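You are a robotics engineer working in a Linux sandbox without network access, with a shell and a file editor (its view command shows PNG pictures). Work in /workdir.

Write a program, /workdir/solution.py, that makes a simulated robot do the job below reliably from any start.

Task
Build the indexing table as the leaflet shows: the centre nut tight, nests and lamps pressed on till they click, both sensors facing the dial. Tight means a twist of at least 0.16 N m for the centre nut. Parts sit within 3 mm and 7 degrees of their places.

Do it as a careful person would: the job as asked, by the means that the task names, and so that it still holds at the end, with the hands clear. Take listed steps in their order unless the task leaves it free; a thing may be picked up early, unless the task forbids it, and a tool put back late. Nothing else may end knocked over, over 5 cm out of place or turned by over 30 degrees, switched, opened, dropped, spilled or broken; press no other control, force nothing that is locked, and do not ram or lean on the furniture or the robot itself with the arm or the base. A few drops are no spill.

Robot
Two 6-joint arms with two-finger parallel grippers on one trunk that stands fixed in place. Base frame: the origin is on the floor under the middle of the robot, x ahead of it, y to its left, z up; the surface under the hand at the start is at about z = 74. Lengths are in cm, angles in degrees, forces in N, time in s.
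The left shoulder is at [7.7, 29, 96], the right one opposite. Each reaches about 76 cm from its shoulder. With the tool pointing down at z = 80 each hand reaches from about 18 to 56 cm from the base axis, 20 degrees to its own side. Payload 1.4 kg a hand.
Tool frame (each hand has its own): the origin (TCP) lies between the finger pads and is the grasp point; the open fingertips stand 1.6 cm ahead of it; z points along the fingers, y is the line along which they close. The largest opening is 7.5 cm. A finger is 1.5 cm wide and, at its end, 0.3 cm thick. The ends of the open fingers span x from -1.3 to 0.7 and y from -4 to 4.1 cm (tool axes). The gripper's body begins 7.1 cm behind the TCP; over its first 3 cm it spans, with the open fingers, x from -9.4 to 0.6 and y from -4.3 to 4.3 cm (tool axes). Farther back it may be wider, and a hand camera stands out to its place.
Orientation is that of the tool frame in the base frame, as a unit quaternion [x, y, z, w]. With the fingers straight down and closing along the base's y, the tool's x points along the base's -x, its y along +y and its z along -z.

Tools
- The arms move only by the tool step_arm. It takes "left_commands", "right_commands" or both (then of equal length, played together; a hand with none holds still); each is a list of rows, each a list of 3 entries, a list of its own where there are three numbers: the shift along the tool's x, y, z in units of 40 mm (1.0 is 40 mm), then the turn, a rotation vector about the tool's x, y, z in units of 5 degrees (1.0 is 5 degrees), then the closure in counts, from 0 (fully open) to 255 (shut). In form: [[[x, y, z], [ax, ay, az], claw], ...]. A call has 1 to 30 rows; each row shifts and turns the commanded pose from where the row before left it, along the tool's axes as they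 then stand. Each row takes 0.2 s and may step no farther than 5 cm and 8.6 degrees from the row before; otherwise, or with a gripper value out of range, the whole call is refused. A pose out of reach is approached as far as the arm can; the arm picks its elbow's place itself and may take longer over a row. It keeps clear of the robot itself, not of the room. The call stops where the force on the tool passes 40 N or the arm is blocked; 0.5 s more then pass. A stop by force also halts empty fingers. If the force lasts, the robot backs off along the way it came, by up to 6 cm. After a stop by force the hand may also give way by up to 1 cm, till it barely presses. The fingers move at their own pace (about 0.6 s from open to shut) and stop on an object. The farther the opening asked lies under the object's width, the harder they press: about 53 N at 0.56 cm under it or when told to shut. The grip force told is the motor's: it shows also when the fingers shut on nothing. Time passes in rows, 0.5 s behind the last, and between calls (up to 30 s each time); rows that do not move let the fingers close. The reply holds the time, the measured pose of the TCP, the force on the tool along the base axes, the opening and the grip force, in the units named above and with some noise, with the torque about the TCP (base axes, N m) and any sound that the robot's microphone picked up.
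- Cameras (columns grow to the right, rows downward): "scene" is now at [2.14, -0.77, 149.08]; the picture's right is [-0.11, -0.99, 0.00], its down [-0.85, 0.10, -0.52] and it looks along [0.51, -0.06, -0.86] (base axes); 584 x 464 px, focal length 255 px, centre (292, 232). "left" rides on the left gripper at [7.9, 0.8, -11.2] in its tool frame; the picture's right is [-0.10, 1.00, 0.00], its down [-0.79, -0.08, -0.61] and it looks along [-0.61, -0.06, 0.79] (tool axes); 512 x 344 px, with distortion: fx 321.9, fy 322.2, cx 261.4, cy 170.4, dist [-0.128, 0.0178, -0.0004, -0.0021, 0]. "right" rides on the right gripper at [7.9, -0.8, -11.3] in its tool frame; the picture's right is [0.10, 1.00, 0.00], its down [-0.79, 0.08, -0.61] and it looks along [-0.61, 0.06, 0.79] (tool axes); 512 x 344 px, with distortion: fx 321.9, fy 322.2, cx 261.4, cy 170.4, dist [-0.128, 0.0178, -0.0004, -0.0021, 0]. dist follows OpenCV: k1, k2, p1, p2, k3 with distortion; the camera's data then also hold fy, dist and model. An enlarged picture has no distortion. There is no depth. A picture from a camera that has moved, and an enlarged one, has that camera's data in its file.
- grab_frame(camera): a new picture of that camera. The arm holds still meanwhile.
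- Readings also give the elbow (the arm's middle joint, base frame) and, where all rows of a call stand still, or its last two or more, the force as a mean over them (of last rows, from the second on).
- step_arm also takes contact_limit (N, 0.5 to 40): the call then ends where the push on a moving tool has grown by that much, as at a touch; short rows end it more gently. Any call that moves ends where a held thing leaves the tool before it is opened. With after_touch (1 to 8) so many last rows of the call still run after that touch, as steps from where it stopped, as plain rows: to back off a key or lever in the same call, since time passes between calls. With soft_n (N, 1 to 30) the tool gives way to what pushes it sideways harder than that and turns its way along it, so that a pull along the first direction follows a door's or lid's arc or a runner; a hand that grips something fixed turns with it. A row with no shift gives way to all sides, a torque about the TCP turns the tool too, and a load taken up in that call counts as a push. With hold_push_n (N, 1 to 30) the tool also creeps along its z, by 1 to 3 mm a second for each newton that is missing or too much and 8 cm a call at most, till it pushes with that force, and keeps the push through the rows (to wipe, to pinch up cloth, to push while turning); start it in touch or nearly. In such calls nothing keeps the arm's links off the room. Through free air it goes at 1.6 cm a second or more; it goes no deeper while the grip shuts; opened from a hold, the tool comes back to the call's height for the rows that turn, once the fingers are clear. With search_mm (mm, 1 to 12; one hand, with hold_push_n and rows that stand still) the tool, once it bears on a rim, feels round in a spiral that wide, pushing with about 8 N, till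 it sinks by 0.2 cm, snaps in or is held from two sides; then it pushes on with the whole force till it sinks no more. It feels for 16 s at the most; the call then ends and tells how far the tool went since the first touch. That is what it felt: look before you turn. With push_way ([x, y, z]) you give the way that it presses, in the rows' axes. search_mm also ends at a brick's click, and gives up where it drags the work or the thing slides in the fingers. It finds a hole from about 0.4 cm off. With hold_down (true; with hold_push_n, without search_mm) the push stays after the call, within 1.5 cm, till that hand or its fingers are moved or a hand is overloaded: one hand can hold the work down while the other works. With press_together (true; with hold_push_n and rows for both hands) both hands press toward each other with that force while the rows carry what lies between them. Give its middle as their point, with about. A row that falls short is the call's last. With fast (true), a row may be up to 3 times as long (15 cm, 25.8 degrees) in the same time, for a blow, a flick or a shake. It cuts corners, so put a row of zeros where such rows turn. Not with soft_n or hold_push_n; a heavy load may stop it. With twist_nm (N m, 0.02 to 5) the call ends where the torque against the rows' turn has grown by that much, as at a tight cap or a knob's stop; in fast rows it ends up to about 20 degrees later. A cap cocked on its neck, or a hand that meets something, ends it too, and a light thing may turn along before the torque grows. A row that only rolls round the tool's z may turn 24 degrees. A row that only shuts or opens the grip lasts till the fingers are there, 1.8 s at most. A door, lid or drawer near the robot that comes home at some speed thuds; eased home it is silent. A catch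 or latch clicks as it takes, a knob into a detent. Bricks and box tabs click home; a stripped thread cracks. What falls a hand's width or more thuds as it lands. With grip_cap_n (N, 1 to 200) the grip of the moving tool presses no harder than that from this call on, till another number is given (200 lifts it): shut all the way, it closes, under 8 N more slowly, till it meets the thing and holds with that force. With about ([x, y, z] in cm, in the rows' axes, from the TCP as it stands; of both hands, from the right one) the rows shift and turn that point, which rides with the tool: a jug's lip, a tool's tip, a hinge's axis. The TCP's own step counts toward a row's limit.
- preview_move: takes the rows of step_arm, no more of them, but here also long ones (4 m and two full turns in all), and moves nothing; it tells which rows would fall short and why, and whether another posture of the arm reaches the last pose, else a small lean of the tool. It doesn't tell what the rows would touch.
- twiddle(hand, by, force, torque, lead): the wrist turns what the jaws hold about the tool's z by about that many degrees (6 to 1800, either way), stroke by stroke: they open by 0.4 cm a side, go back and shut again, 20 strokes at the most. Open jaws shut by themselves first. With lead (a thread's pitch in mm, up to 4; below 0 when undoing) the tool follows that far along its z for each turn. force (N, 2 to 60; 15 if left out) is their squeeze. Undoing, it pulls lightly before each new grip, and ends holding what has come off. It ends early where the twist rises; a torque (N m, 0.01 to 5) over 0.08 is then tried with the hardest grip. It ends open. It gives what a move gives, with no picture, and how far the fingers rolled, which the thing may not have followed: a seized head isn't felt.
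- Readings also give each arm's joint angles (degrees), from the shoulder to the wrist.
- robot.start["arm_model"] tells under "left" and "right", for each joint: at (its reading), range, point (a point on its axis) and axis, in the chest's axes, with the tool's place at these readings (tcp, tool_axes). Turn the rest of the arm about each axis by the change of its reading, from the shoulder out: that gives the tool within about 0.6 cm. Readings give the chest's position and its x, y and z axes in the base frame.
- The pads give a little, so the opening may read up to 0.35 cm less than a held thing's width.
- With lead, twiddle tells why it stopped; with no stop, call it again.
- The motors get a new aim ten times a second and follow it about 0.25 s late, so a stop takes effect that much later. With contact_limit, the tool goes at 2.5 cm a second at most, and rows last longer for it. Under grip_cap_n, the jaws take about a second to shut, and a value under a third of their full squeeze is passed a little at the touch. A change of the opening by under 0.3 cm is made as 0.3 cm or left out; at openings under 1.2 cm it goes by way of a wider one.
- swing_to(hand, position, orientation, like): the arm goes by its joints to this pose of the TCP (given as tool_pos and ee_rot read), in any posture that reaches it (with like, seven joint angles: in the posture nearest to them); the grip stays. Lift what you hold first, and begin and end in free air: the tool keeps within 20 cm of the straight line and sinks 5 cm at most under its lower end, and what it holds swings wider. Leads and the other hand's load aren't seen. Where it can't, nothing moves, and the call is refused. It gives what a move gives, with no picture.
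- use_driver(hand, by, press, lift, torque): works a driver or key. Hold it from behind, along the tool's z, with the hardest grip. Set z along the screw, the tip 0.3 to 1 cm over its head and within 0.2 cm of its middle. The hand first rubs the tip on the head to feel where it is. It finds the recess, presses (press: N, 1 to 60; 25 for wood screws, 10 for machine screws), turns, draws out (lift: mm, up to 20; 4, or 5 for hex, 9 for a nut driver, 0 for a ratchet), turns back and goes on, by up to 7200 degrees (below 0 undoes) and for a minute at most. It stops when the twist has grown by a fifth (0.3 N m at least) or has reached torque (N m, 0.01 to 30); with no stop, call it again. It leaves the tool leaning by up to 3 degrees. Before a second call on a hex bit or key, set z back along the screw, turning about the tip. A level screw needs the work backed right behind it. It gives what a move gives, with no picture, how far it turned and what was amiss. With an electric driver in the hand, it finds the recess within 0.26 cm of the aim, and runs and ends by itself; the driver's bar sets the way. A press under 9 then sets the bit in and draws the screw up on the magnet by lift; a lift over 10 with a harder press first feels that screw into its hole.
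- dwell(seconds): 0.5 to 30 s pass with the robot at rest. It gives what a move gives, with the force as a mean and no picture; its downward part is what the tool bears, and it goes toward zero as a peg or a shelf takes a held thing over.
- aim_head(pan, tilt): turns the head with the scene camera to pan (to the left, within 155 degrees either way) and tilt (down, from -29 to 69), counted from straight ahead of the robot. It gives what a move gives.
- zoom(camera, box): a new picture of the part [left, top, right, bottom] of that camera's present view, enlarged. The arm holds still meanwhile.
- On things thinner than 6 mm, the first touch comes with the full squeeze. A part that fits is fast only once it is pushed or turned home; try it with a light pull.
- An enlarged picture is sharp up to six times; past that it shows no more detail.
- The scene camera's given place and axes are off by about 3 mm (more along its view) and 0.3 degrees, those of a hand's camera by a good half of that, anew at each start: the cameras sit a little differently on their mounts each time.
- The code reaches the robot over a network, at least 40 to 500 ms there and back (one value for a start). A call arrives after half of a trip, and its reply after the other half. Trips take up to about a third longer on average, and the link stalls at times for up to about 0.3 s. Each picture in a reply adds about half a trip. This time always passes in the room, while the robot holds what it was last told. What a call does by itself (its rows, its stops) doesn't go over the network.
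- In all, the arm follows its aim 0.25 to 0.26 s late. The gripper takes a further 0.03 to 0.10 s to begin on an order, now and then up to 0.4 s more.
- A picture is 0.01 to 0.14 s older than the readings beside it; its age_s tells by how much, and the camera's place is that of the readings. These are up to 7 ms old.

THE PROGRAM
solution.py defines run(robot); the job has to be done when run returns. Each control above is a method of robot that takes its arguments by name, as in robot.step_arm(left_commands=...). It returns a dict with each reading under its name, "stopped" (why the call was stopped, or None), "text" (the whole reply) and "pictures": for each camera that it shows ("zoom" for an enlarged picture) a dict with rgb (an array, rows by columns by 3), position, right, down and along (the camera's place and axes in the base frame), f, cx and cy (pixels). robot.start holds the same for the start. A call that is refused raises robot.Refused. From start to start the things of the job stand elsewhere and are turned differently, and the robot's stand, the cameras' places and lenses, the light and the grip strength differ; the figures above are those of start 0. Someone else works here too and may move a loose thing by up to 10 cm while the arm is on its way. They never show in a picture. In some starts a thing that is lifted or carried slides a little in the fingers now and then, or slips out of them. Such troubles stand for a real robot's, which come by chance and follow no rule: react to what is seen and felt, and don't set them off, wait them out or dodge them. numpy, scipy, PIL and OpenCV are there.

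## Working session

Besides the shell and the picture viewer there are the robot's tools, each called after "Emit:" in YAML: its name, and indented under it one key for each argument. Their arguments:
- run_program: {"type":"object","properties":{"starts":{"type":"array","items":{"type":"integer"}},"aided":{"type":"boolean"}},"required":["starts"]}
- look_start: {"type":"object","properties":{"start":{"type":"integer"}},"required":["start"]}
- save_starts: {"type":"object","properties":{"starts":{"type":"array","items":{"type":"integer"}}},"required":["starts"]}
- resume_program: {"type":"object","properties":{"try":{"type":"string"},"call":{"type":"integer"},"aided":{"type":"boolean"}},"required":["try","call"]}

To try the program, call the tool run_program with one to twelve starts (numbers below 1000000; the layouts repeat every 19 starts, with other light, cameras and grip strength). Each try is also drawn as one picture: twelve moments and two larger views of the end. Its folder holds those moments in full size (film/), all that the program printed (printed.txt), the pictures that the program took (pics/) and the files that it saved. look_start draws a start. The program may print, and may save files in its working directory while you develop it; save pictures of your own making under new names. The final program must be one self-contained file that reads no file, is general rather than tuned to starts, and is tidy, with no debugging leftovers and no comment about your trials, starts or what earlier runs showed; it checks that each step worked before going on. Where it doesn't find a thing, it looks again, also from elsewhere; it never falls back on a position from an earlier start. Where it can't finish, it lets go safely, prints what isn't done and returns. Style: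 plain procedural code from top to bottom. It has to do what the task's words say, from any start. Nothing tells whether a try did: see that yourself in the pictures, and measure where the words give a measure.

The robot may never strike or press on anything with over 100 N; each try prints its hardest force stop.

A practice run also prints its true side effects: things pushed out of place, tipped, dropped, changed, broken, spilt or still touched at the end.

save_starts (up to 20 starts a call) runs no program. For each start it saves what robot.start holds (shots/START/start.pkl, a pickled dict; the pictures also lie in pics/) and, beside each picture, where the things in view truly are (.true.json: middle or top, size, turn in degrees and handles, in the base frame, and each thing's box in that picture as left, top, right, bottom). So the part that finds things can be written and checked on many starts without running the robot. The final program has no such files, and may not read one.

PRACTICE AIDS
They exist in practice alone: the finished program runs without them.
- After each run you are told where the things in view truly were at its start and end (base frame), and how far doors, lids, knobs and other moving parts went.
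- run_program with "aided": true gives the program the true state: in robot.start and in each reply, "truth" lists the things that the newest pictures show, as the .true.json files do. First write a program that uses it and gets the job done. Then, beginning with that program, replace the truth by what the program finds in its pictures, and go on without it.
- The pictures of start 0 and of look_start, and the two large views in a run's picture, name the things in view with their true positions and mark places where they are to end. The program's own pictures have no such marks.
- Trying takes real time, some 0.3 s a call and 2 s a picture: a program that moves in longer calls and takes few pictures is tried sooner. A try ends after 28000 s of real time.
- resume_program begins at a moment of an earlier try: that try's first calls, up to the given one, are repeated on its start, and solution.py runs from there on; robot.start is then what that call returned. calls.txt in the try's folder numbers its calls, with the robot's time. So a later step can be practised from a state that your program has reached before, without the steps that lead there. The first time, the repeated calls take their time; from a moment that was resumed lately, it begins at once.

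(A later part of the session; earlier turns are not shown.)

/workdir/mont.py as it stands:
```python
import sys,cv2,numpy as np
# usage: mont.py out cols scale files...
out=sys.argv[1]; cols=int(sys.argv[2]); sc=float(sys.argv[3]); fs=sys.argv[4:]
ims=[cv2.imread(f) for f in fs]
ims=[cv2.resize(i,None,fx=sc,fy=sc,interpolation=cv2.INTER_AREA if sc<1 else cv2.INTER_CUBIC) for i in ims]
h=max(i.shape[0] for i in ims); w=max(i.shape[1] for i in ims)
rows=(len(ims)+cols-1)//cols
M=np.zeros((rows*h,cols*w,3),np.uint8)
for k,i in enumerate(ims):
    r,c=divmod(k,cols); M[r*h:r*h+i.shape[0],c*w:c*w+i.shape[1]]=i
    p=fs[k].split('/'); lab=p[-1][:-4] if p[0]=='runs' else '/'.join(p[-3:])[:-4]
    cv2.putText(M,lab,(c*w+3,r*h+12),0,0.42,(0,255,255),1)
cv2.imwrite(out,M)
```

View /workdir/v/a.png

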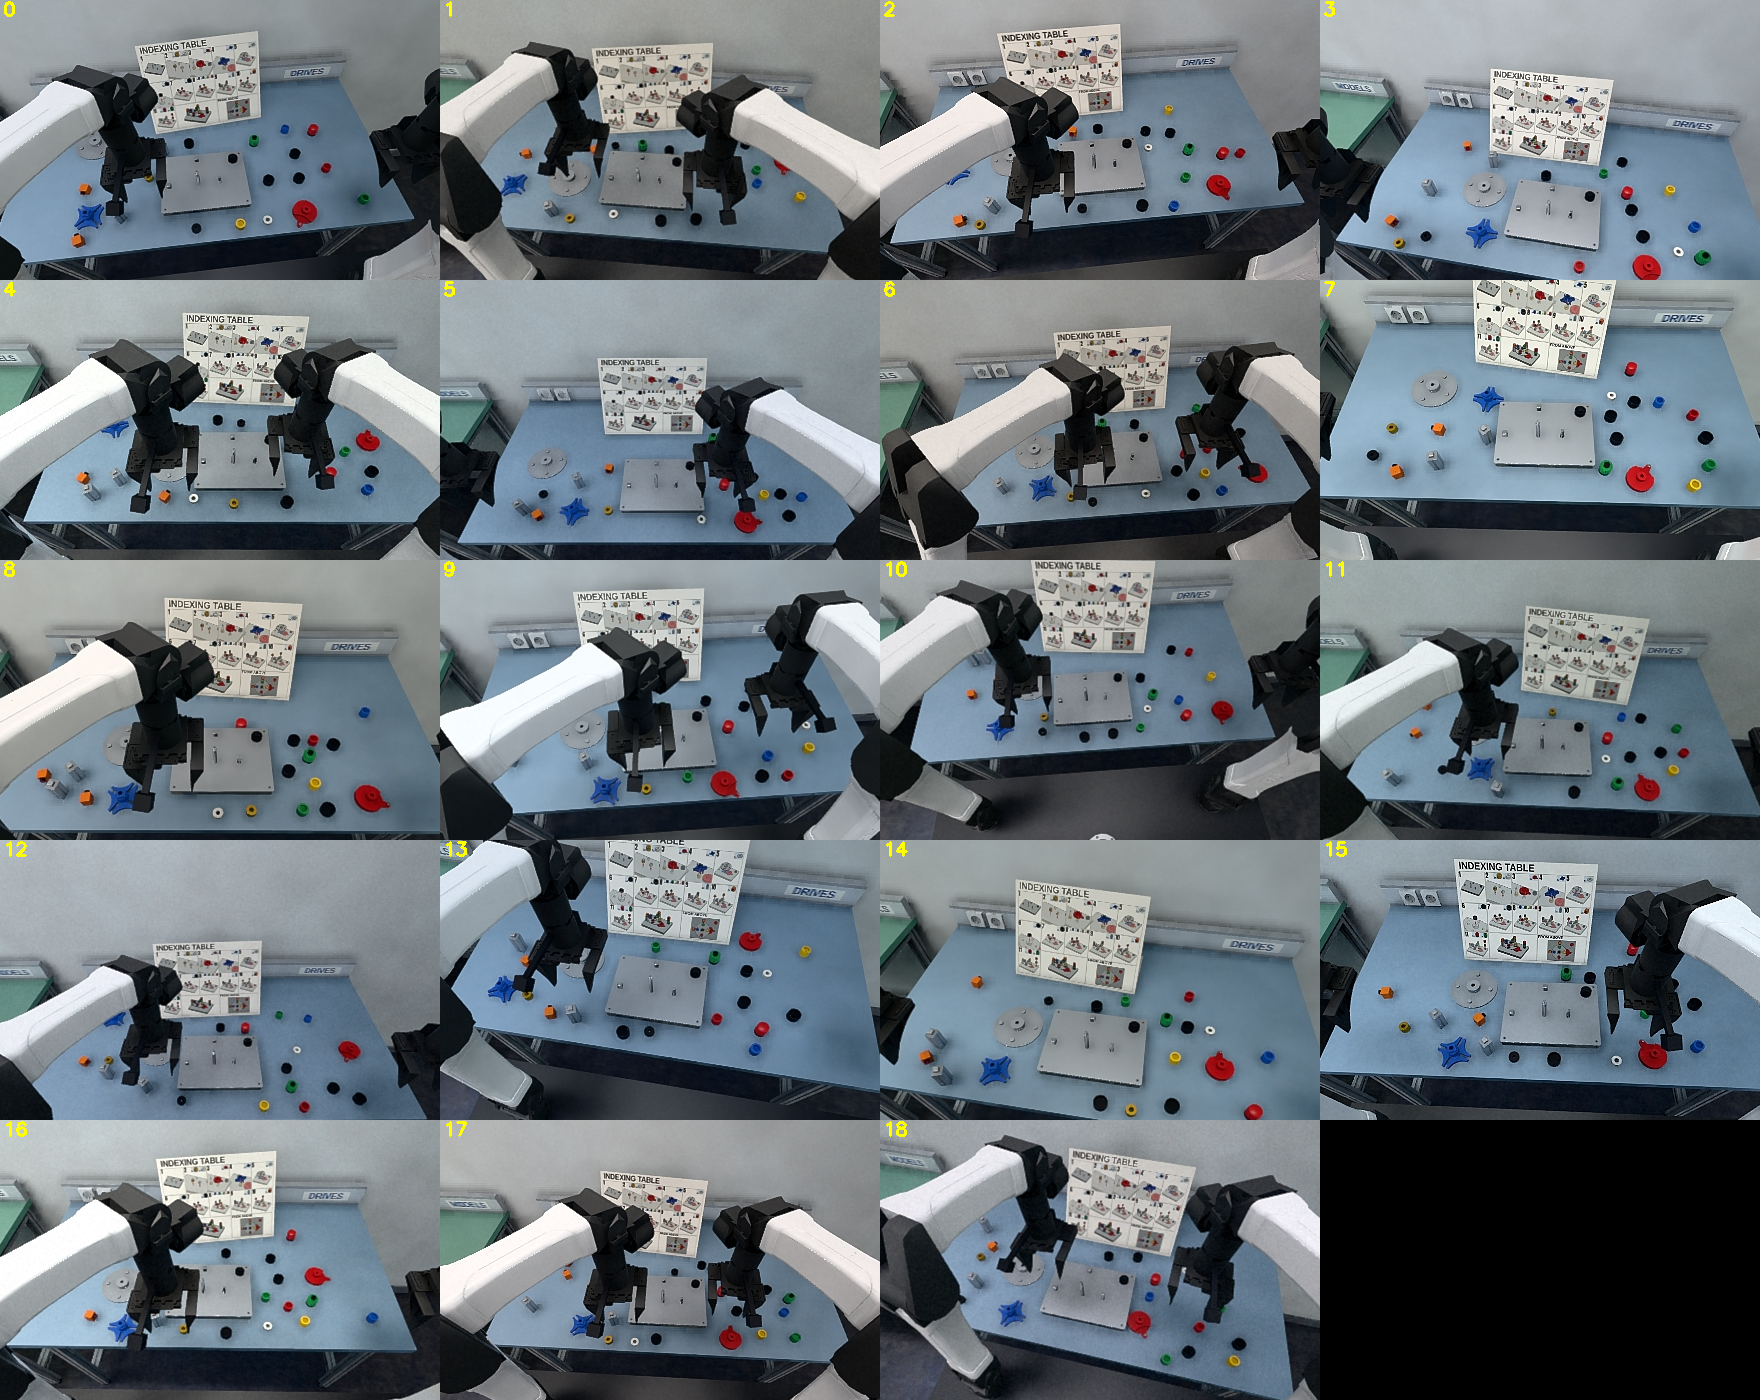

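```bash
cd /workdir
cat > solution.py <<'EOF'
import numpy as np, cv2, time
from scipy.spatial.transform import Rotation as Rot
def pose(r,h):
    return np.array(r[h+'_tool_pos']), Rot.from_quat(r[h+'_ee_rot']).as_matrix()
def rows_to(p0,R0,p1,R1,grip=0,step=3.0):
    rv=Rot.from_matrix(R0.T@R1).as_rotvec()
    n=int(max(1,np.ceil(np.linalg.norm(p1-p0)/step),np.ceil(np.degrees(np.linalg.norm(rv))/8)))
    rows=[];R=R0
    for i in range(n):
        rows.append([list(R.T@(p1-p0)/n/4),list(np.degrees(rv)/n/5),grip])
        R=R@Rot.from_rotvec(rv/n).as_matrix()
    return rows
DOWN=np.diag([-1.,1,-1])
def run(robot):
    s = robot.start
    def show(r,h,t0):
        p,R=pose(r,h); print('t',r['time_s'],'real',round(time.time()-t0,2),p,np.degrees(Rot.from_matrix(R@DOWN).as_rotvec()).round(2),r[h+'_wrist_force'],r['stopped'],list(r['pictures']))
    for b in ([225,225,325,305],[125,195,225,275],[75,235,175,315],[290,200,390,280],[300,255,400,335]):
        t0=time.time(); r=robot.zoom(camera='scene',box=b); show(r,'left',t0)
    p,R=pose(s,'left')
    t0=time.time()
    r=robot.step_arm(left_commands=rows_to(p,R,np.array([42,12,90.]),DOWN)); show(r,'left',t0); print(r['text'])
    for k in range(3):
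        t0=time.time(); r=robot.step_arm(left_commands=[[[0,0,0],[0,0,0],0]]); show(r,'left',t0)
    for k in range(4):
        t0=time.time(); r=robot.step_arm(left_commands=[[[0,0.025,0],[0,0,0],0]]); show(r,'left',t0)
    for k in range(4):
        t0=time.time(); r=robot.step_arm(left_commands=[[[0,-0.025,0],[0,0,0],0]]); show(r,'left',t0)
    for k in range(4):
        t0=time.time(); r=robot.step_arm(left_commands=[[[0.025,0,0],[0,0,0],0]]); show(r,'left',t0)
    t0=time.time(); r=robot.dwell(seconds=1); show(r,'left',t0);print(r['text'])
    t0=time.time(); r=robot.grab_frame(camera='left'); show(r,'left',t0);print(r['text'])
    t0=time.time(); r=robot.zoom(camera='left',box=[128,50,384,222]); show(r,'left',t0)
    print({k:(v if k!='rgb' else v.shape) for k,v in r['pictures']['zoom'].items()})
    r=robot.preview_move(left_commands=[[[-10,0,0],[0,0,0],0]]); print(r)
    print([m for m in dir(robot) if not m.startswith('_')])
EOF
```

```text
(no output)
```

Emit:
run_program:
  starts: [3]

```text
start 3: the program crashed; ended at 0 s after 1 calls; force stops 0; side effects: none; picture: runs/003_start3/film.png
truly, at the start (base frame, cm): short bush middle [40.9, -32.7, 74.6], turned 149.0 degrees; tall bush middle [29.1, 49.5, 74.9], turned -147.0 degrees; drive crank middle [33.4, -23.6, 75.4], turned -161.0 degrees; star wheel middle [37.0, 26.3, 75.8], turned 45.0 degrees; dial plate middle [53.5, 30.6, 75.1], turned 173.0 degrees; red workpiece middle [31.1, -4.3, 75.2], turned 71.0 degrees; yellow workpiece middle [63.1, -32.6, 75.2], turned 161.0 degrees; green workpiece middle [66.9, -10.0, 75.2], turned -65.0 degrees; blue workpiece middle [50.0, -38.6, 75.2], turned -145.0 degrees; sensor post middle [48.8, 48.0, 77.6], turned 178.0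 degrees; light sensor middle [71.1, 42.8, 75.4], turned -65.0 degrees; sensor post middle [64.9, 30.4, 77.6], turned -82.0 degrees; light sensor middle [35.4, 54.9, 75.4], turned -16.0 degrees; centre nut middle [32.6, 42.6, 74.8], turned -18.0 degrees; dial nest middle [44.1, -22.7, 74.9], turned -54.0 degrees; dial nest middle [73.9, -16.6, 74.9], turned 180.0 degrees
truly, at the end (base frame, cm): short bush middle [40.9, -32.7, 74.6], turned 149.0 degrees; tall bush middle [29.1, 49.5, 74.9], turned -147.0 degrees; drive crank middle [33.4, -23.6, 75.4], turned -161.0 degrees; star wheel middle [37.0, 26.3, 75.8], turned 45.0 degrees; dial plate middle [53.5, 30.6, 75.1], turned 173.0 degrees; red workpiece middle [31.1, -4.3, 75.2], turned 71.0 degrees; yellow workpiece middle [63.1, -32.6, 75.2], turned 161.0 degrees; green workpiece middle [66.9, -10.0, 75.2], turned -65.0 degrees; blue workpiece middle [50.0, -38.6, 75.2], turned -145.0 degrees; sensor post middle [48.8, 48.0, 77.6], turned 178.0 degrees; light sensor middle [71.1, 42.8, 75.4], turned -65.0 degrees; sensor post middle [64.9, 30.4, 77.6], turned -82.0 degrees; light sensor middle [35.4, 54.9, 75.4], turned -16.0 degrees; centre nut middle [32.6, 42.6, 74.8], turned -18.0 degrees; dial nest middle [44.1, -22.7, 74.9], turned -54.0 degrees; dial nest middle [73.9, -16.6, 74.9], turned 180.0 degrees
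Traceback (most recent call last):
  File "solution.py", line 19, in run
    t0=time.time(); r=robot.zoom(camera='scene',box=b); show(r,'left',t0)
                                                        ~~~~^^^^^^^^^^^^^
  File "solution.py", line 17, in show
    p,R=pose(r,h); print('t',r['time_s'],'real',round(time.time()-t0,2),p,np.degrees(Rot.from_matrix(R@DOWN).as_rotvec()).round(2),r[h+'_wrist_force'],r['stopped'],list(r['pictures']))
        ~~~~^^^^^
  File "solution.py", line 4, in pose
    return np.array(r[h+'_tool_pos']), Rot.from_quat(r[h+'_ee_rot']).as_matrix()
                    ~^^^^^^^^^^^^^^^
KeyError: 'left_tool_pos'
```

```bash
cd /workdir; d=$(ls -d runs/* | tail -1); cat $d/printed.txt; ls $d/pics | grep png
```

```text
Traceback (most recent call last):
  File "solution.py", line 19, in run
    t0=time.time(); r=robot.zoom(camera='scene',box=b); show(r,'left',t0)
                                                        ~~~~^^^^^^^^^^^^^
  File "solution.py", line 17, in show
    p,R=pose(r,h); print('t',r['time_s'],'real',round(time.time()-t0,2),p,np.degrees(Rot.from_matrix(R@DOWN).as_rotvec()).round(2),r[h+'_wrist_force'],r['stopped'],list(r['pictures']))
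        ~~~~^^^^^
  File "solution.py", line 4, in pose
    return np.array(r[h+'_tool_pos']), Rot.from_quat(r[h+'_ee_rot']).as_matrix()
                    ~^^^^^^^^^^^^^^^
KeyError: 'left_tool_pos'
000_left.png
000_right.png
000_scene.png
001_zoom.png
```

```bash
cd /workdir; python3 - <<'EOF'
s=open('solution.py').read()
s=s.replace("    def show(r,h,t0):\n","    def show(r,h,t0):\n        if h+'_tool_pos' not in r: print('real',round(time.time()-t0,2),list(r)); return\n")
open('solution.py','w').write(s)
EOF
```

```text
(no output)
```

Emit:
run_program:
  starts: [3]

```text
start 3: the program ran to its end; ended at 19 s after 25 calls; force stops 0; side effects: none; picture: runs/004_start3/film.png
truly, at the start (base frame, cm): short bush middle [40.9, -32.7, 74.6], turned 149.0 degrees; tall bush middle [29.1, 49.5, 74.9], turned -147.0 degrees; drive crank middle [33.4, -23.6, 75.4], turned -161.0 degrees; star wheel middle [37.0, 26.3, 75.8], turned 45.0 degrees; dial plate middle [53.5, 30.6, 75.1], turned 173.0 degrees; red workpiece middle [31.1, -4.3, 75.2], turned 71.0 degrees; yellow workpiece middle [63.1, -32.6, 75.2], turned 161.0 degrees; green workpiece middle [66.9, -10.0, 75.2], turned -65.0 degrees; blue workpiece middle [50.0, -38.6, 75.2], turned -145.0 degrees; sensor post middle [48.8, 48.0, 77.6], turned 178.0 degrees; light sensor middle [71.1, 42.8, 75.4], turned -65.0 degrees; sensor post middle [64.9, 30.4, 77.6], turned -82.0 degrees; light sensor middle [35.4, 54.9, 75.4], turned -16.0 degrees; centre nut middle [32.6, 42.6, 74.8], turned -18.0 degrees; dial nest middle [44.1, -22.7, 74.9], turned -54.0 degrees; dial nest middle [73.9, -16.6, 74.9], turned 180.0 degrees
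truly, at the end (base frame, cm): short bush middle [40.9, -32.7, 74.6], turned 149.0 degrees; drive crank middle [33.4, -23.6, 75.4], turned -161.0 degrees; star wheel middle [37.0, 26.3, 75.8], turned 45.0 degrees; dial plate middle [53.5, 30.6, 75.1], turned 173.0 degrees; red workpiece middle [31.1, -4.3, 75.2], turned 71.0 degrees; yellow workpiece middle [63.1, -32.6, 75.2], turned 161.0 degrees; green workpiece middle [66.9, -10.0, 75.2], turned -65.0 degrees; blue workpiece middle [50.0, -38.6, 75.2], turned -145.0 degrees; light sensor middle [71.1, 42.8, 75.4], turned -65.0 degrees; sensor post middle [64.9, 30.4, 77.6], turned -82.0 degrees; light sensor middle [35.4, 54.9, 75.4], turned -16.0 degrees; dial nest middle [44.1, -22.7, 74.9], turned -54.0 degrees; dial nest middle [73.9, -16.6, 74.9], turned 180.0 degrees; dial nest middle [62.5, 10.4, 74.9], turned 117.0 degrees; dial nest middle [53.2, -19.5, 74.9], turned 165.0 degrees; green signal lamp middle [39.8, -39.0, 76.0], turned 102.0 degrees
l 0.3 [41.93 12.12 90.23] [-0.23  0.11  0.  ] [0.8, -0.9, 0.5] None []
t 10.4 real 0.29 [41.96 12.15 90.21] [-0.23  0.    0.  ] [1.3, -0.4, 0.4] None []
t 11.2 real 0.44 [41.96 12.15 90.21] [-0.23  0.    0.  ] [0.6, -0.3, 0.7] None []
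t 12.0 real 0.29 [41.9  12.08 90.19] [-0.23  0.11 -0.11] [-2.1, 0.7, 0.2] None []
t 12.8 real 0.29 [41.89 12.06 90.22] [-0.23  0.11 -0.11] [-1.4, 0.4, 0.4] None []
t 13.7 real 0.3 [41.89 12.05 90.23] [-0.23  0.11 -0.11] [-0.8, 0.5, -0.4] None []
t 14.5 real 0.3 [41.89 12.01 90.23] [-0.23  0.   -0.23] [0.7, -0.6, 1.3] None []
t 15.4 real 0.29 [41.83 12.02 90.15] [-0.23  0.11 -0.23] [1.8, -0.6, 0.9] None []
t 16.2 real 0.46 [41.67 12.08 89.97] [-0.11  0.34 -0.23] [0.8, -0.7, 0.6] None []
t 17.1 real 0.3 [41.53 12.15 89.81] [ 0.11  0.69 -0.11] [3.0, -0.2, 0.2] None []
t 18.7 real 0.48 [41.53 12.14 89.81] [ 0.11  0.69 -0.23] [2.8, -0.7, 0.2] None []
time_s: 18.7
left_tool_pos: [41.53, 12.14, 89.81]
left_ee_rot: [0.002, 1.0, 0.001, -0.006]
left_wrist_force: [2.8, -0.7, 0.2]
left_mean force: [2.02, -0.72, 0.37]
left_torque: [-0.01, 0.05, 0.0]
left_finger_gap: 7.5
left_finger_force: 0.0
left_joint angles: [24.0, 39.9, 0.0, 69.5, 71.3, 89.8, 23.9]
left_elbow: [23.29, 22.31, 116.29]
right_tool_pos: [27.77, -44.05, 100.02]
right_ee_rot: [0.002, 1.0, -0.006, 0.0]
right_wrist_force: [0.2, -0.1, -0.5]
right_mean force: [0.01, 0.03, 0.01]
right_torque: [-0.02, 0.02, 0.02]
right_finger_gap: 7.5
right_finger_force: 0.0
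right_joint angles: [-28.0, 5.3, 0.0, 94.5, 79.9, 90.6, -27.8]
right_elbow: [9.91, -32.1, 122.3]
chest position: [0.01, -0.01, 96.0]
chest axes: [[1.0, 0.0, 0.0], [0.0, 1.0, 0.0], [0.0, 0.0, 1.0]]
head pan, tilt: [10.2, 52.7]
real 0.63 ['stopped', 'text', 'taken', 'pictures']
taken
real 0.57 ['stopped', 'text', '1.92 times; it has an f, cx and cy of its own', 'pictures']
{'position': array([ 33.68,  12.92, 101.09]), 'right': array([9.98e-02, 9.95e-01, 8.00e-04]), 'down': array([ 0.7943, -0.0801,  0.6023]), 'along': array([ 0.5994, -0.0595, -0.7983]), 'f': 618.7, 'cx': 266.3, 'cy': 242.1, 'age_s': 0.041, 'rgb': (346, 512, 3)}
{'stopped': None, 'text': 'left hand would fall short: row 1 (row 1: joint 4 at its end (1 is at the shoulder); short by 33.5 cm and 0.0 degrees; no clear posture reaches the last pose from here)', 'left hand would fall short': 'row 1 (row 1: joint 4 at its end (1 is at the shoulder); short by 33.5 cm and 0.0 degrees; no clear posture reaches the last pose from here)', 'pictures': {}}
['Refused', 'start']
```

```bash
cd /workdir; d=$(ls -d runs/* | tail -1); ls $d/pics | grep png | tr '\n' ' '; head -c 5500 $d/printed.txt
```

```text
000_left.png 000_right.png 000_scene.png 001_zoom.png 002_zoom.png 003_zoom.png 004_zoom.png 005_zoom.png 026_left.png 027_zoom.png real 0.64 ['stopped', 'text', '5.80 times; it has an f, cx and cy of its own', 'pictures']
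real 0.5 ['stopped', 'text', '5.80 times; it has an f, cx and cy of its own', 'pictures']
real 0.55 ['stopped', 'text', '5.80 times; it has an f, cx and cy of its own', 'pictures']
real 0.48 ['stopped', 'text', '5.80 times; it has an f, cx and cy of its own', 'pictures']
real 0.52 ['stopped', 'text', '5.80 times; it has an f, cx and cy of its own', 'pictures']
t 4.4 real 1.13 [42.08 11.95 90.51] [-0.46 -0.46 -0.23] [-4.3, 1.5, -0.5] None []
time_s: 4.4
left_tool_pos: [42.08, 11.95, 90.51]
left_ee_rot: [0.002, 1.0, -0.004, 0.004]
left_wrist_force: [-4.3, 1.5, -0.5]
left_torque: [0.01, -0.01, -0.07]
left_finger_gap: 7.5
left_finger_force: 0.0
left_joint angles: [24.0, 39.9, 0.0, 67.6, 71.9, 89.8, 23.8]
left_elbow: [23.3, 22.31, 116.2]
right_tool_pos: [27.77, -44.05, 100.02]
right_ee_rot: [0.002, 1.0, -0.006, 0.0]
right_wrist_force: [0.6, -1.1, -0.5]
right_torque: [0.01, -0.01, 0.0]
right_finger_gap: 7.5
right_finger_force: 0.1
right_joint angles: [-28.0, 5.3, 0.0, 94.5, 79.9, 90.6, -27.8]
right_elbow: [9.91, -32.1, 122.3]
left joints allow a turn about the tool's z of: [150.0, -90.0]
chest position: [0.01, -0.01, 96.0]
chest axes: [[1.0, 0.0, 0.0], [0.0, 1.0, 0.0], [0.0, 0.0, 1.0]]
head pan, tilt: [10.2, 52.7]
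t 5.2 real 0.28 [42.11 11.93 90.52] [-0.46 -0.46 -0.23] [-2.7, 0.7, -1.3] None []
t 6.1 real 0.47 [42.11 11.92 90.52] [-0.46 -0.46 -0.23] [-2.6, 0.9, -0.4] None []
t 7.0 real 0.29 [42.11 11.92 90.52] [-0.46 -0.46 -0.23] [-2.5, 1.6, -0.4] None []
t 7.8 real 0.28 [42.16 11.97 90.49] [-0.46 -0.46 -0.11] [1.2, -0.7, 0.8] None []
t 8.7 real 0.3 [42.11 12.03 90.45] [-0.46 -0.46 -0.11] [1.3, -0.3, 1.5] None []
t 9.5 real 0.3 [41.93 12.12 90.23] [-0.23  0.11  0.  ] [0.8, -0.9, 0.5] None []
t 10.4 real 0.29 [41.96 12.15 90.21] [-0.23  0.    0.  ] [1.3, -0.4, 0.4] None []
t 11.2 real 0.44 [41.96 12.15 90.21] [-0.23  0.    0.  ] [0.6, -0.3, 0.7] None []
t 12.0 real 0.29 [41.9  12.08 90.19] [-0.23  0.11 -0.11] [-2.1, 0.7, 0.2] None []
t 12.8 real 0.29 [41.89 12.06 90.22] [-0.23  0.11 -0.11] [-1.4, 0.4, 0.4] None []
t 13.7 real 0.3 [41.89 12.05 90.23] [-0.23  0.11 -0.11] [-0.8, 0.5, -0.4] None []
t 14.5 real 0.3 [41.89 12.01 90.23] [-0.23  0.   -0.23] [0.7, -0.6, 1.3] None []
t 15.4 real 0.29 [41.83 12.02 90.15] [-0.23  0.11 -0.23] [1.8, -0.6, 0.9] None []
t 16.2 real 0.46 [41.67 12.08 89.97] [-0.11  0.34 -0.23] [0.8, -0.7, 0.6] None []
t 17.1 real 0.3 [41.53 12.15 89.81] [ 0.11  0.69 -0.11] [3.0, -0.2, 0.2] None []
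t 18.7 real 0.48 [41.53 12.14 89.81] [ 0.11  0.69 -0.23] [2.8, -0.7, 0.2] None []
time_s: 18.7
left_tool_pos: [41.53, 12.14, 89.81]
left_ee_rot: [0.002, 1.0, 0.001, -0.006]
left_wrist_force: [2.8, -0.7, 0.2]
left_mean force: [2.02, -0.72, 0.37]
left_torque: [-0.01, 0.05, 0.0]
left_finger_gap: 7.5
left_finger_force: 0.0
left_joint angles: [24.0, 39.9, 0.0, 69.5, 71.3, 89.8, 23.9]
left_elbow: [23.29, 22.31, 116.29]
right_tool_pos: [27.77, -44.05, 100.02]
right_ee_rot: [0.002, 1.0, -0.006, 0.0]
right_wrist_force: [0.2, -0.1, -0.5]
right_mean force: [0.01, 0.03, 0.01]
right_torque: [-0.02, 0.02, 0.02]
right_finger_gap: 7.5
right_finger_force: 0.0
right_joint angles: [-28.0, 5.3, 0.0, 94.5, 79.9, 90.6, -27.8]
right_elbow: [9.91, -32.1, 122.3]
chest position: [0.01, -0.01, 96.0]
chest axes: [[1.0, 0.0, 0.0], [0.0, 1.0, 0.0], [0.0, 0.0, 1.0]]
head pan, tilt: [10.2, 52.7]
real 0.63 ['stopped', 'text', 'taken', 'pictures']
taken
real 0.57 ['stopped', 'text', '1.92 times; it has an f, cx and cy of its own', 'pictures']
{'position': array([ 33.68,  12.92, 101.09]), 'right': array([9.98e-02, 9.95e-01, 8.00e-04]), 'down': array([ 0.7943, -0.0801,  0.6023]), 'along': array([ 0.5994, -0.0595, -0.7983]), 'f': 618.7, 'cx': 266.3, 'cy': 242.1, 'age_s': 0.041, 'rgb': (346, 512, 3)}
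{'stopped': None, 'text': 'left hand would fall short: row 1 (row 1: joint 4 at its end (1 is at the shoulder); short by 33.5 cm and 0.0 degrees; no clear posture reaches the last pose from here)', 'left hand would fall short': 'row 1 (row 1: joint 4 at its end (1 is at the shoulder); short by 33.5 cm and 0.0 degrees; no clear posture reaches the last pose from here)', 'pictures': {}}
['Refused', 'start']
```

```bash
cd /workdir; d=runs/004_start3; python3 mont.py v/a.png 3 1 $d/pics/00[1-5]_zoom.png $d/pics/027_zoom.png
```

```text
(no output)
```

View /workdir/v/a.png

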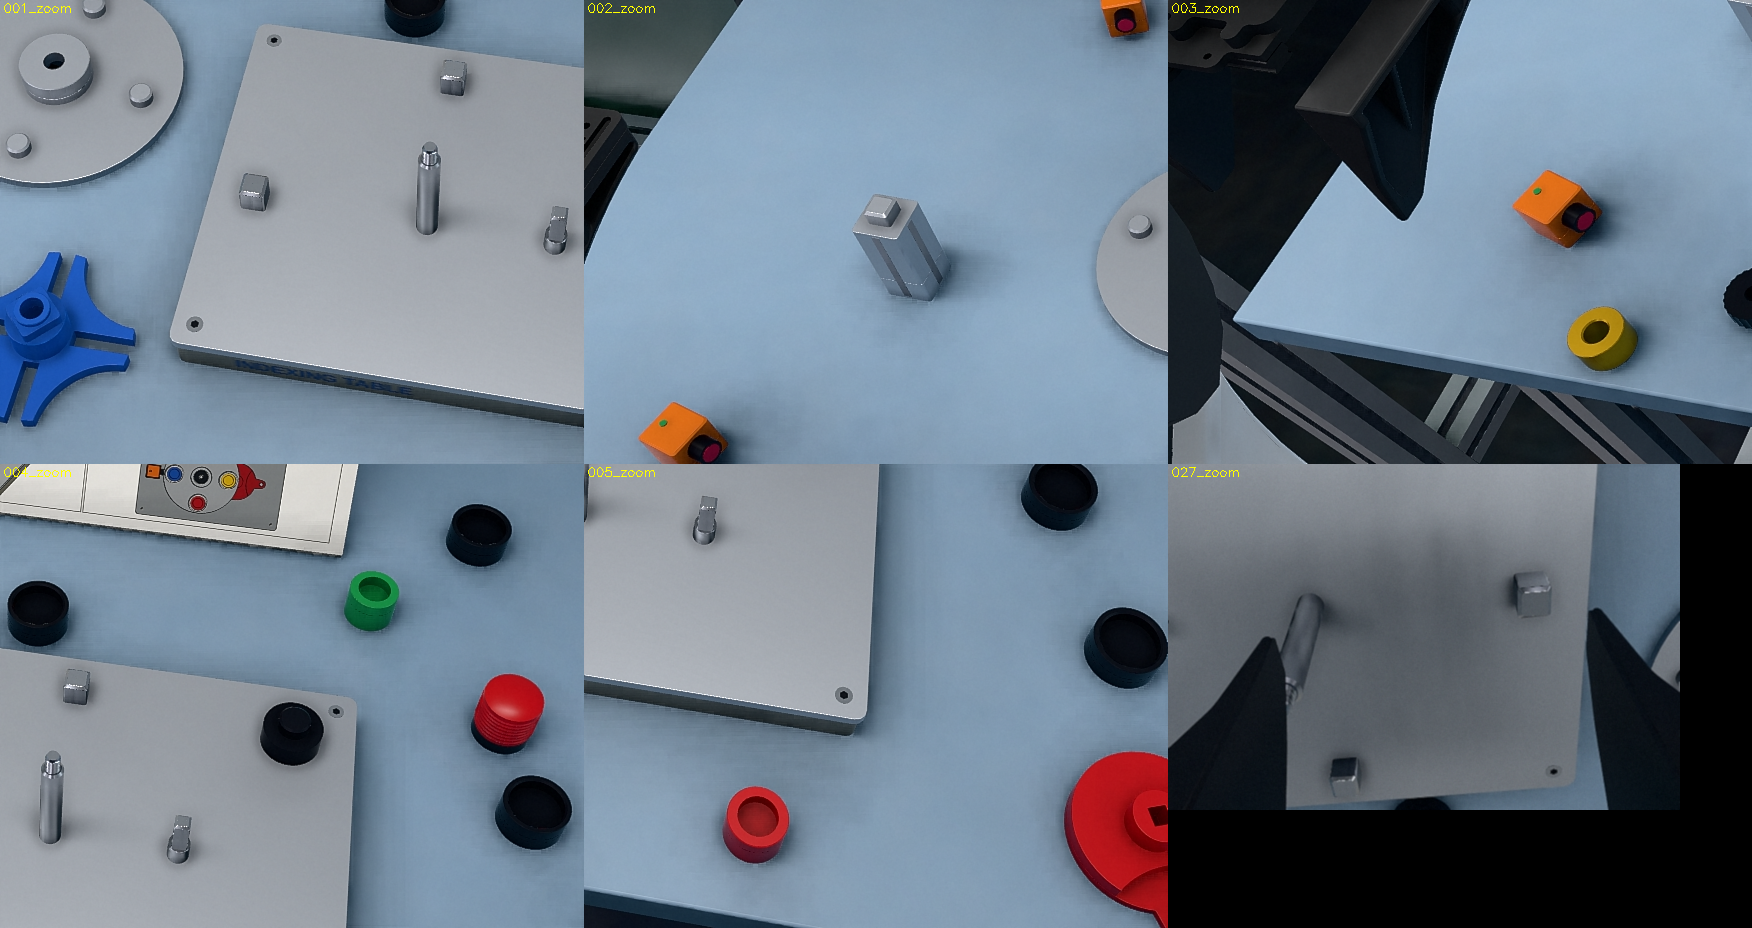

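```bash
cd /workdir; python3 - <<'EOF'
import json,glob,collections,numpy as np
for s in range(19):
    seen={}
    for f in glob.glob(f'/workdir/shots/{s}/pics/*.true.json'):
        for t in json.load(open(f))['things']:
            seen[(t['name'],tuple(t['centre']))]=t
    L=[]
    for t in seen.values():
        c=np.array(t['centre'][:2]); d=min(np.hypot(c[0]-6,c[1]-30),np.hypot(c[0]-6,c[1]+30))
        if d>54: L.append((round(d),t['name'].replace('workpiece','wp'),c.round().astype(int).tolist()))
    print(s,' '.join(f'{n}:{d}' for d,n,c in sorted(L,reverse=True)))
EOF
```

```text
0 dial plate:64 blue wp:61 sensor post:58
1 sensor post:62 red wp:58 centre nut:56 light sensor:55
2 yellow wp:71 light sensor:68 dial nest:68 dial nest:59
3 dial nest:69 light sensor:66 green wp:64 sensor post:59 yellow wp:57
4 dial nest:65 centre nut:62 star wheel:57 drive crank:55 red wp:54
5 green wp:61 dial plate:54
6 green wp:65 light sensor:61 dial nest:57
7 dial plate:59 short bush:57 star wheel:56 blue wp:55
8 blue wp:62
9 light sensor:68 dial nest:62 centre nut:61 light sensor:58
10 sensor post:64 sensor post:64 dial nest:63 red wp:62
11 tall bush:64 light sensor:61 dial nest:55 blue wp:55
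12 star wheel:65 light sensor:65 green wp:64 blue wp:62
13 drive crank:68 yellow wp:65 green wp:61 sensor post:59 short bush:54
14 red wp:66 light sensor:65 green wp:65 dial nest:59 centre nut:56 dial nest:54
15 dial nest:59
16 dial nest:71 sensor post:68 dial nest:63 centre nut:55
17 dial nest:62 centre nut:62 red wp:56
18 sensor post:65 dial nest:63 light sensor:57 dial nest:57 short bush:56 light sensor:55
```

```bash
cd /workdir; python3 - <<'EOF'
import pickle,numpy as np
np.set_printoptions(precision=3,suppress=True,linewidth=160)
from scipy.spatial.transform import Rotation as Rot
# bring model to zero pose
for s in (0,3,7,12):
  st=pickle.load(open(f'shots/{s}/start.pkl','rb'))
  for h in ('left','right'):
    m=st['arm_model'][h]; at=np.array(m['at']); P=np.array(m['point']); A=np.array(m['axis']); tcp=np.array(m['tcp']); T=np.array(m['tool_axes']).T
    ref=np.array([0,0,0,0,0,90,0.])
    for j in range(7):
        if j==2: continue
        a=A[j]/np.linalg.norm(A[j]); R=Rot.from_rotvec(a*np.radians(ref[j]-at[j])).as_matrix()
        p=P[j].copy(); P[j+1:]=(P[j+1:]-p)@R.T+p; A[j+1:]=A[j+1:]@R.T; tcp=R@(tcp-p)+p; T=R@T
    print(s,h,P[[0,1,3,4,5,6]].ravel(),tcp); 
    if s==0: print(A[[0,1,3,4,5,6]].ravel(),T.T.ravel())
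    p=st['pictures'][h]; R=Rot.from_quat(st[h+'_ee_rot']).as_matrix()
    print('   cam',R.T@(p['position']-np.array(st[h+'_tool_pos'])),R.T@p['along'],R.T@p['right'])
EOF
```

```text
0 left [ 6.    30.    -4.09   7.998 29.991  0.     7.998 29.995 26.402  1.999 29.999 50.904 -1.948 29.996 58.303  1.998 30.    61.834] [ 6.399 30.    74.937]
[ 0.  0. -1.  0.  1.  0.  0.  1. -0.  0.  1. -0. -1.  0. -0.  0. -0. -1.] [ 1.  0.  0. -0.  1.  0. -0.  0.  1.]
   cam [  7.969   0.77  -11.15 ] [-0.609 -0.06   0.791] [-0.099  0.995 -0.001]
0 right [  6.    -30.     -4.09    8.004 -29.997   0.      8.005 -29.996  26.398   2.001 -29.995  50.894  -1.95  -29.997  58.295   1.999 -30.002  61.824] [  6.399 -30.003  74.929]
[ 0.  0.  1.  0.  1.  0.  0.  1. -0.  0.  1. -0.  1. -0. -0.  0.  0.  1.] [ 1. -0. -0.  0.  1. -0.  0.  0.  1.]
   cam [  7.907  -0.816 -11.221] [-0.609  0.059  0.791] [0.097 0.995 0.   ]
3 left [ 6.    30.    -4.09   8.001 30.    -0.     7.999 30.001 26.396  1.995 30.001 50.894 -1.96  30.    58.291  1.99  29.993 61.824] [ 6.389 29.997 74.922]
   cam [  7.983   0.77  -11.17 ] [-0.61  -0.059  0.791] [-0.097  0.995 -0.001]
3 right [  6.    -30.     -4.09    8.004 -30.      0.      8.    -30.     26.4     2.    -30.002  50.905  -1.951 -29.999  58.309   2.001 -30.     61.835] [  6.407 -30.002  74.934]
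   cam [  7.977  -0.796 -11.201] [-0.61  0.06  0.79] [ 0.098  0.995 -0.001]
7 left [ 6.    30.    -4.09   8.001 29.992  0.     8.003 30.001 26.399  2.006 29.997 50.898 -1.938 30.005 58.299  2.006 29.998 61.828] [ 6.407 30.005 74.922]
   cam [  7.939   0.797 -11.113] [-0.608 -0.059  0.791] [-0.097  0.995 -0.001]
7 right [  6.    -30.     -4.09    8.    -29.992   0.      8.004 -29.996  26.397   2.002 -29.992  50.892  -1.95  -29.994  58.292   2.001 -30.004  61.823] [  6.402 -30.004  74.92 ]
   cam [  7.91   -0.734 -11.198] [-0.609  0.059  0.791] [0.098 0.995 0.001]
12 left [ 6.    30.    -4.09   8.005 29.997  0.     8.001 29.995 26.401  1.999 29.999 50.894 -1.952 29.999 58.295  1.998 30.003 61.826] [ 6.396 30.002 74.932]
   cam [  7.816   0.713 -11.138] [-0.61  -0.057  0.79 ] [-0.095  0.996 -0.002]
12 right [  6.    -30.     -4.09    8.003 -29.996  -0.      8.002 -29.992  26.396   1.996 -30.001  50.894  -1.953 -29.997  58.3     1.992 -30.003  61.824] [  6.399 -29.997  74.93 ]
   cam [  7.848  -0.804 -11.224] [-0.611  0.062  0.789] [0.101 0.995 0.   ]
```

```bash
cd /workdir; python3 - <<'EOF'
import pickle,numpy as np,cv2
np.set_printoptions(precision=2,suppress=True,linewidth=160)
from scipy.spatial.transform import Rotation as Rot
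ims=[]
for s in range(0,12):
  st=pickle.load(open(f'shots/{s}/start.pkl','rb'))
  h='left'
  p=st['pictures'][h]; R=Rot.from_quat(st[h+'_ee_rot']).as_matrix()
  im=p['rgb'][:,:,::-1].copy()
  C=np.array([p['right'],p['down'],p['along']])
  big=cv2.resize(im,None,fx=4,fy=4,interpolation=cv2.INTER_CUBIC)
  for y in(-3.75,3.75):
    X=np.array(st[h+'_tool_pos'])+R@np.array([0,y,1.6])
    uv=cv2.projectPoints((C@(X-p['position']))[None],np.zeros(3),np.zeros(3),np.array([[p['f'],0,p['cx']],[0,p['fy'],p['cy']],[0,0,1]]),np.array(p['dist']))[0].ravel()
    cv2.circle(big,tuple(((uv+.5)*4).astype(int)),3,(0,0,255),-1)
  ims.append(np.hstack([big[420:620,620:800],big[400:600,1310:1490]]))
cv2.imwrite('v/a.png',np.vstack([np.hstack(ims[i:i+4]) for i in (0,4,8)]))
EOF
```

```text
(no output)
```

View /workdir/v/a.png

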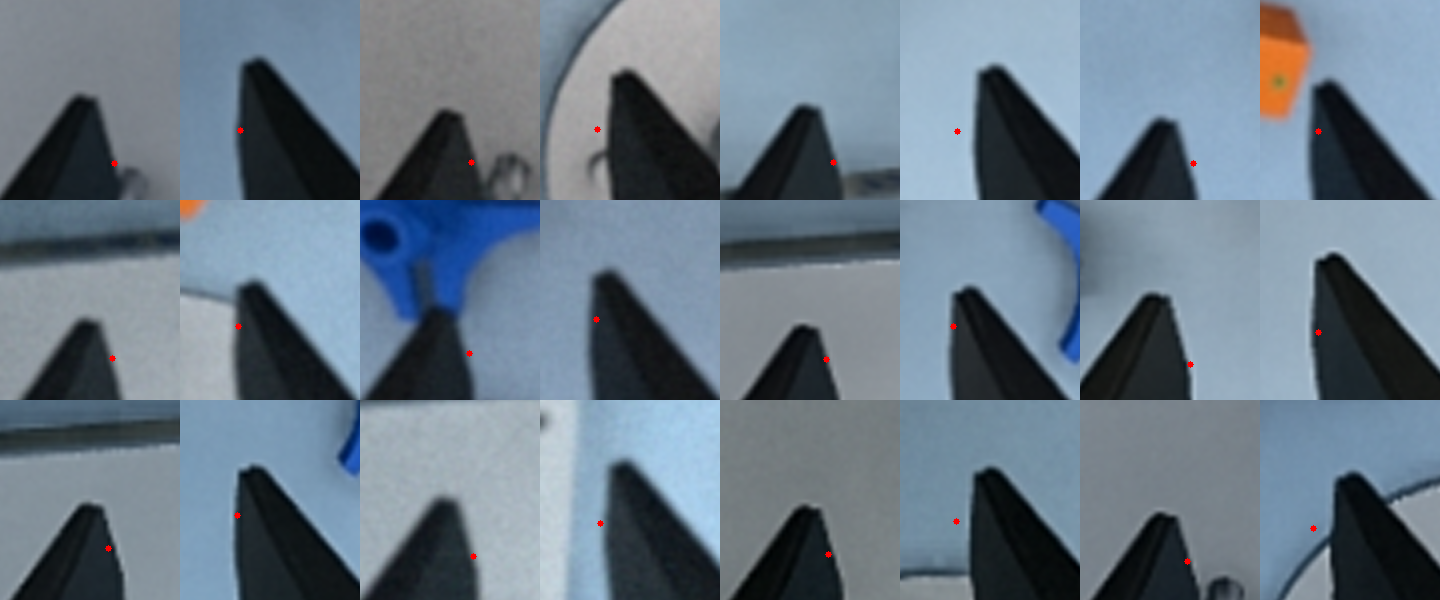

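```bash
cd /workdir; cat > dev.py <<'EOF'
import numpy as np, cv2, time, pickle
from scipy.spatial.transform import Rotation as Rot
np.set_printoptions(precision=2,suppress=True,linewidth=170)
SIDE={'left':1,'right':-1}
DOWN=np.diag([-1.,1,-1])
def rot(axis,deg): 
    return Rot.from_euler(axis,deg,degrees=True).as_matrix()
def rv(R): return np.degrees(Rot.from_matrix(R).as_rotvec())
def fk(h,q):
    Rz=rot('z',q[0]); p=np.array([2.,0,0])+rot('y',q[1])@[0,0,26.4]+rot('y',q[1]+q[2])@[-6,0,24.5]
    Ra=rot('y',q[1]+q[2]+q[3]); p=p+Ra@[0,0,7.4]; R=Ra@rot('x',q[4])@rot('z',q[5]); p=p+R@[4.4,0,16.63]
    return Rz@p+[6,30*SIDE[h],96],Rz@R
FORE=np.hypot(6,24.5); BEND=np.degrees(np.arctan2(6,24.5))
def ik(h,p,R):
    W=p-R@[4.4,0,16.63]-[6,30*SIDE[h],96]
    psi=np.degrees(np.arctan2(W[1],W[0]))
    a,b,g=Rot.from_matrix(rot('z',-psi)@R).as_euler('YXZ',degrees=True); a%=360
    r=np.hypot(W[0],W[1])-2-7.4*np.sin(np.radians(a)); z=W[2]-7.4*np.cos(np.radians(a))
    d=np.hypot(r,z); c=(d*d-26.4**2-FORE**2)/(2*26.4*FORE)
    e=np.arccos(np.clip(c,-1,1)); q2=np.degrees(np.arctan2(r,z)-np.arctan2(FORE*np.sin(e),26.4+FORE*np.cos(e)))
    q3=np.degrees(e)+BEND
    return np.array([psi,q2,q3,a-q2-q3,b,g]),d
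def pose(r,h):
    return np.array(r[h+'_tool_pos']), Rot.from_quat(r[h+'_ee_rot']).as_matrix()
def rows_to(p0,R0,p1,R1,grip=0,step=3.0):
    v=rv(R0.T@R1)
    n=int(max(1,np.ceil(np.linalg.norm(p1-p0)/step),np.ceil(np.linalg.norm(v)/8)))
    rows=[];R=R0
    for i in range(n):
        rows.append([list(R.T@(p1-p0)/n/4),list(v/n/5),grip])
        R=R@Rot.from_rotvec(np.radians(v)/n).as_matrix()
    return rows
class Dev:
    def __init__(s,robot):
        s.robot=robot; s.r=robot.start; s.cmd={h:pose(s.r,h) for h in SIDE}; s.grip={h:0 for h in SIDE}; s.pics=[]; s.f=open('log.txt','w')
    def log(s,*a): print(*a,file=s.f,flush=True)
    def go(s,h,p,R,grip=None,step=3.0,**kw):
        if grip is not None: s.grip[h]=grip
        p=np.array(p,float)
        rows=rows_to(*s.cmd[h],p,R,s.grip[h],step)
        for i in range(0,len(rows),30): s.r=s.robot.step_arm(**{h+'_commands':rows[i:i+30]},**kw)
        s.cmd[h]=(p,R); return s.r
    def keep(s,pic,cam,tag):
        pic=dict(pic); pic['cam']=cam; pic['tag']=tag; pic['r']={k:v for k,v in s.r.items() if k not in('pictures','text')}; s.pics.append(pic); return pic
    def grab(s,cam,tag=''): return s.keep(s.robot.grab_frame(camera=cam)['pictures'][cam],cam,tag)
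    def zoom(s,cam,box,tag=''): return s.keep(s.robot.zoom(camera=cam,box=[float(b) for b in box])['pictures']['zoom'],cam,tag)
    def save(s): pickle.dump(s.pics,open('pics.pkl','wb'))
def project(pic,X):
    Y=(np.atleast_2d(X)-pic['position'])@np.array([pic['right'],pic['down'],pic['along']]).T
    x=Y[:,:2]/Y[:,2:]
    if 'dist' in pic:
        k1,k2,p1,p2,_=pic['dist']; r2=(x*x).sum(1); a,b=x.T; g=1+k1*r2+k2*r2*r2
        x=np.stack([a*g+2*p1*a*b+p2*(r2+2*a*a),b*g+p1*(r2+2*b*b)+2*p2*a*b],1)
    return x*[pic['f'],pic.get('fy',pic['f'])]+[pic['cx'],pic['cy']]
def ray(pic,uv):
    uv=np.atleast_2d(uv).astype(float); x=(uv-[pic['cx'],pic['cy']])/[pic['f'],pic.get('fy',pic['f'])]
    if 'dist' in pic: x=cv2.undistortPoints(x[:,None],np.eye(3),np.array(pic['dist']))[:,0]
    return np.c_[x,np.ones(len(x))]@np.array([pic['right'],pic['down'],pic['along']])
def onplane(pic,uv,z):
    d=ray(pic,uv); return pic['position']+d*((z-pic['position'][2])/d[:,2:])
def box_at(pic,X,mag):
    H,W=pic['rgb'].shape[:2]; u,v=project(pic,X)[0]; w,h=W/mag,H/mag
    l=np.clip(u-w/2,0,W-w); t=np.clip(v-h/2,0,H-h); return [l,t,l+w,t+h]
EOF
cat > e1.py <<'EOF'
def run(robot):
    D=Dev(robot)
    sc=D.grab('scene')
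    for X in ([53.5,30.6,75],[37,26.3,75],[33.4,-23.6,75],[39.8,-39,76],[40.9,-32.7,75],[32.6,42.6,75],[44.1,-22.7,75]):
        D.zoom('scene',box_at(sc,X,6),'sc')
    def look(h,X,yaw,tilt,dist,mags,tag):
        # camera axis passes near X, fingers beside it
        R=rot('z',yaw)@rot('y',-tilt)@DOWN
        d=R@np.array([-0.33,0,0.94]); cam=np.array(X)-d*dist
        p=cam-R@[7.9,0.8*SIDE[h],-11.2]
        D.log(tag,p,ik(h,p,R))
        D.go(h,D.cmd[h][0]*[1,1,0]+[0,0,94],D.cmd[h][1]); D.go(h,[p[0],p[1],94],R); D.go(h,p,R)
        pic=D.grab(h,tag)
        for m in mags: D.zoom(h,box_at(pic,X,m),tag)
    look('left',[37,26.3,75.5],0,0,20,[2.2],'star')
    look('left',[37,26.3,75.5],0,35,22,[2.2],'star')
    look('left',[53.5,30.6,75.5],0,35,24,[1.6,4],'dial')
    look('left',[48.8,48,78],30,35,22,[2.2],'post')
    look('left',[35.4,54.9,75.5],30,35,20,[3.5],'sensor')
    look('left',[32.6,42.6,75],30,0,19,[3.5],'nut')
    D.go('left',[30,45,100],DOWN)
    look('right',[33.4,-23.6,75.5],0,0,20,[2],'crank')
    look('right',[33.4,-23.6,75.5],40,35,22,[2],'crank')
    look('right',[39.8,-39,76],0,35,20,[3],'lamp')
    look('right',[44.1,-22.7,75],0,0,19,[3.5],'nest')
    look('right',[46,0,79],30,35,22,[2.5],'shaft')
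    look('right',[50,-38.6,75],0,10,19,[3.5],'wp')
    D.save()
EOF
cat dev.py e1.py > solution.py; python3 - <<'EOF'
from dev import *
st=pickle.load(open('shots/0/start.pkl','rb'))
for h in SIDE: q,d=ik(h,*pose(st,h)); print(q,st[h+'_joint angles'],fk(h,q)[0],st[h+'_tool_pos'])
EOF
```

```text
[-29.78  13.58  84.11  82.16  -0.21 -29.55] [29.8, 13.5, 0.0, 84.2, 82.1, 90.2, 29.5] [ 30.57  13.51 100.28] [30.57, 13.51, 100.28]
[-28.16   5.15  94.58  79.95   0.61 -27.94] [-28.1, 5.2, 0.0, 94.6, 79.9, 90.7, -27.9] [ 27.67 -44.14 100.04] [27.67, -44.14, 100.04]
```

Emit:
run_program:
  starts: [3]
  aided: true

```text
start 3: the program ran to its end; ended at 68 s after 70 calls; force stops 0; side effects: none; picture: runs/005_start3/film.png
truly, at the start (base frame, cm): short bush middle [40.9, -32.7, 74.6], turned 149.0 degrees; tall bush middle [29.1, 49.5, 74.9], turned -147.0 degrees; drive crank middle [33.4, -23.6, 75.4], turned -161.0 degrees; star wheel middle [37.0, 26.3, 75.8], turned 45.0 degrees; dial plate middle [53.5, 30.6, 75.1], turned 173.0 degrees; red workpiece middle [31.1, -4.3, 75.2], turned 71.0 degrees; yellow workpiece middle [63.1, -32.6, 75.2], turned 161.0 degrees; green workpiece middle [66.9, -10.0, 75.2], turned -65.0 degrees; blue workpiece middle [50.0, -38.6, 75.2], turned -145.0 degrees; sensor post middle [48.8, 48.0, 77.6], turned 178.0 degrees; light sensor middle [71.1, 42.8, 75.4], turned -65.0 degrees; sensor post middle [64.9, 30.4, 77.6], turned -82.0 degrees; light sensor middle [35.4, 54.9, 75.4], turned -16.0 degrees; centre nut middle [32.6, 42.6, 74.8], turned -18.0 degrees; dial nest middle [44.1, -22.7, 74.9], turned -54.0 degrees; dial nest middle [73.9, -16.6, 74.9], turned 180.0 degrees
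truly, at the end (base frame, cm): short bush middle [40.9, -32.7, 74.6], turned 149.0 degrees; tall bush middle [29.1, 49.5, 74.9], turned -147.0 degrees; drive crank middle [33.4, -23.6, 75.4], turned -161.0 degrees; star wheel middle [37.0, 26.3, 75.8], turned 45.0 degrees; dial plate middle [53.5, 30.6, 75.1], turned 173.0 degrees; red workpiece middle [31.1, -4.3, 75.2], turned 71.0 degrees; yellow workpiece middle [63.1, -32.6, 75.2], turned 161.0 degrees; green workpiece middle [66.9, -10.0, 75.2], turned -65.0 degrees; blue workpiece middle [50.0, -38.6, 75.2], turned -145.0 degrees; sensor post middle [48.8, 48.0, 77.6], turned 178.0 degrees; light sensor middle [71.1, 42.8, 75.4], turned -65.0 degrees; sensor post middle [64.9, 30.4, 77.6], turned -82.0 degrees; light sensor middle [35.4, 54.9, 75.4], turned -16.0 degrees; centre nut middle [32.6, 42.6, 74.8], turned -18.0 degrees; dial nest middle [44.1, -22.7, 74.9], turned -54.0 degrees; dial nest middle [73.9, -16.6, 74.9], turned 180.0 degrees
```

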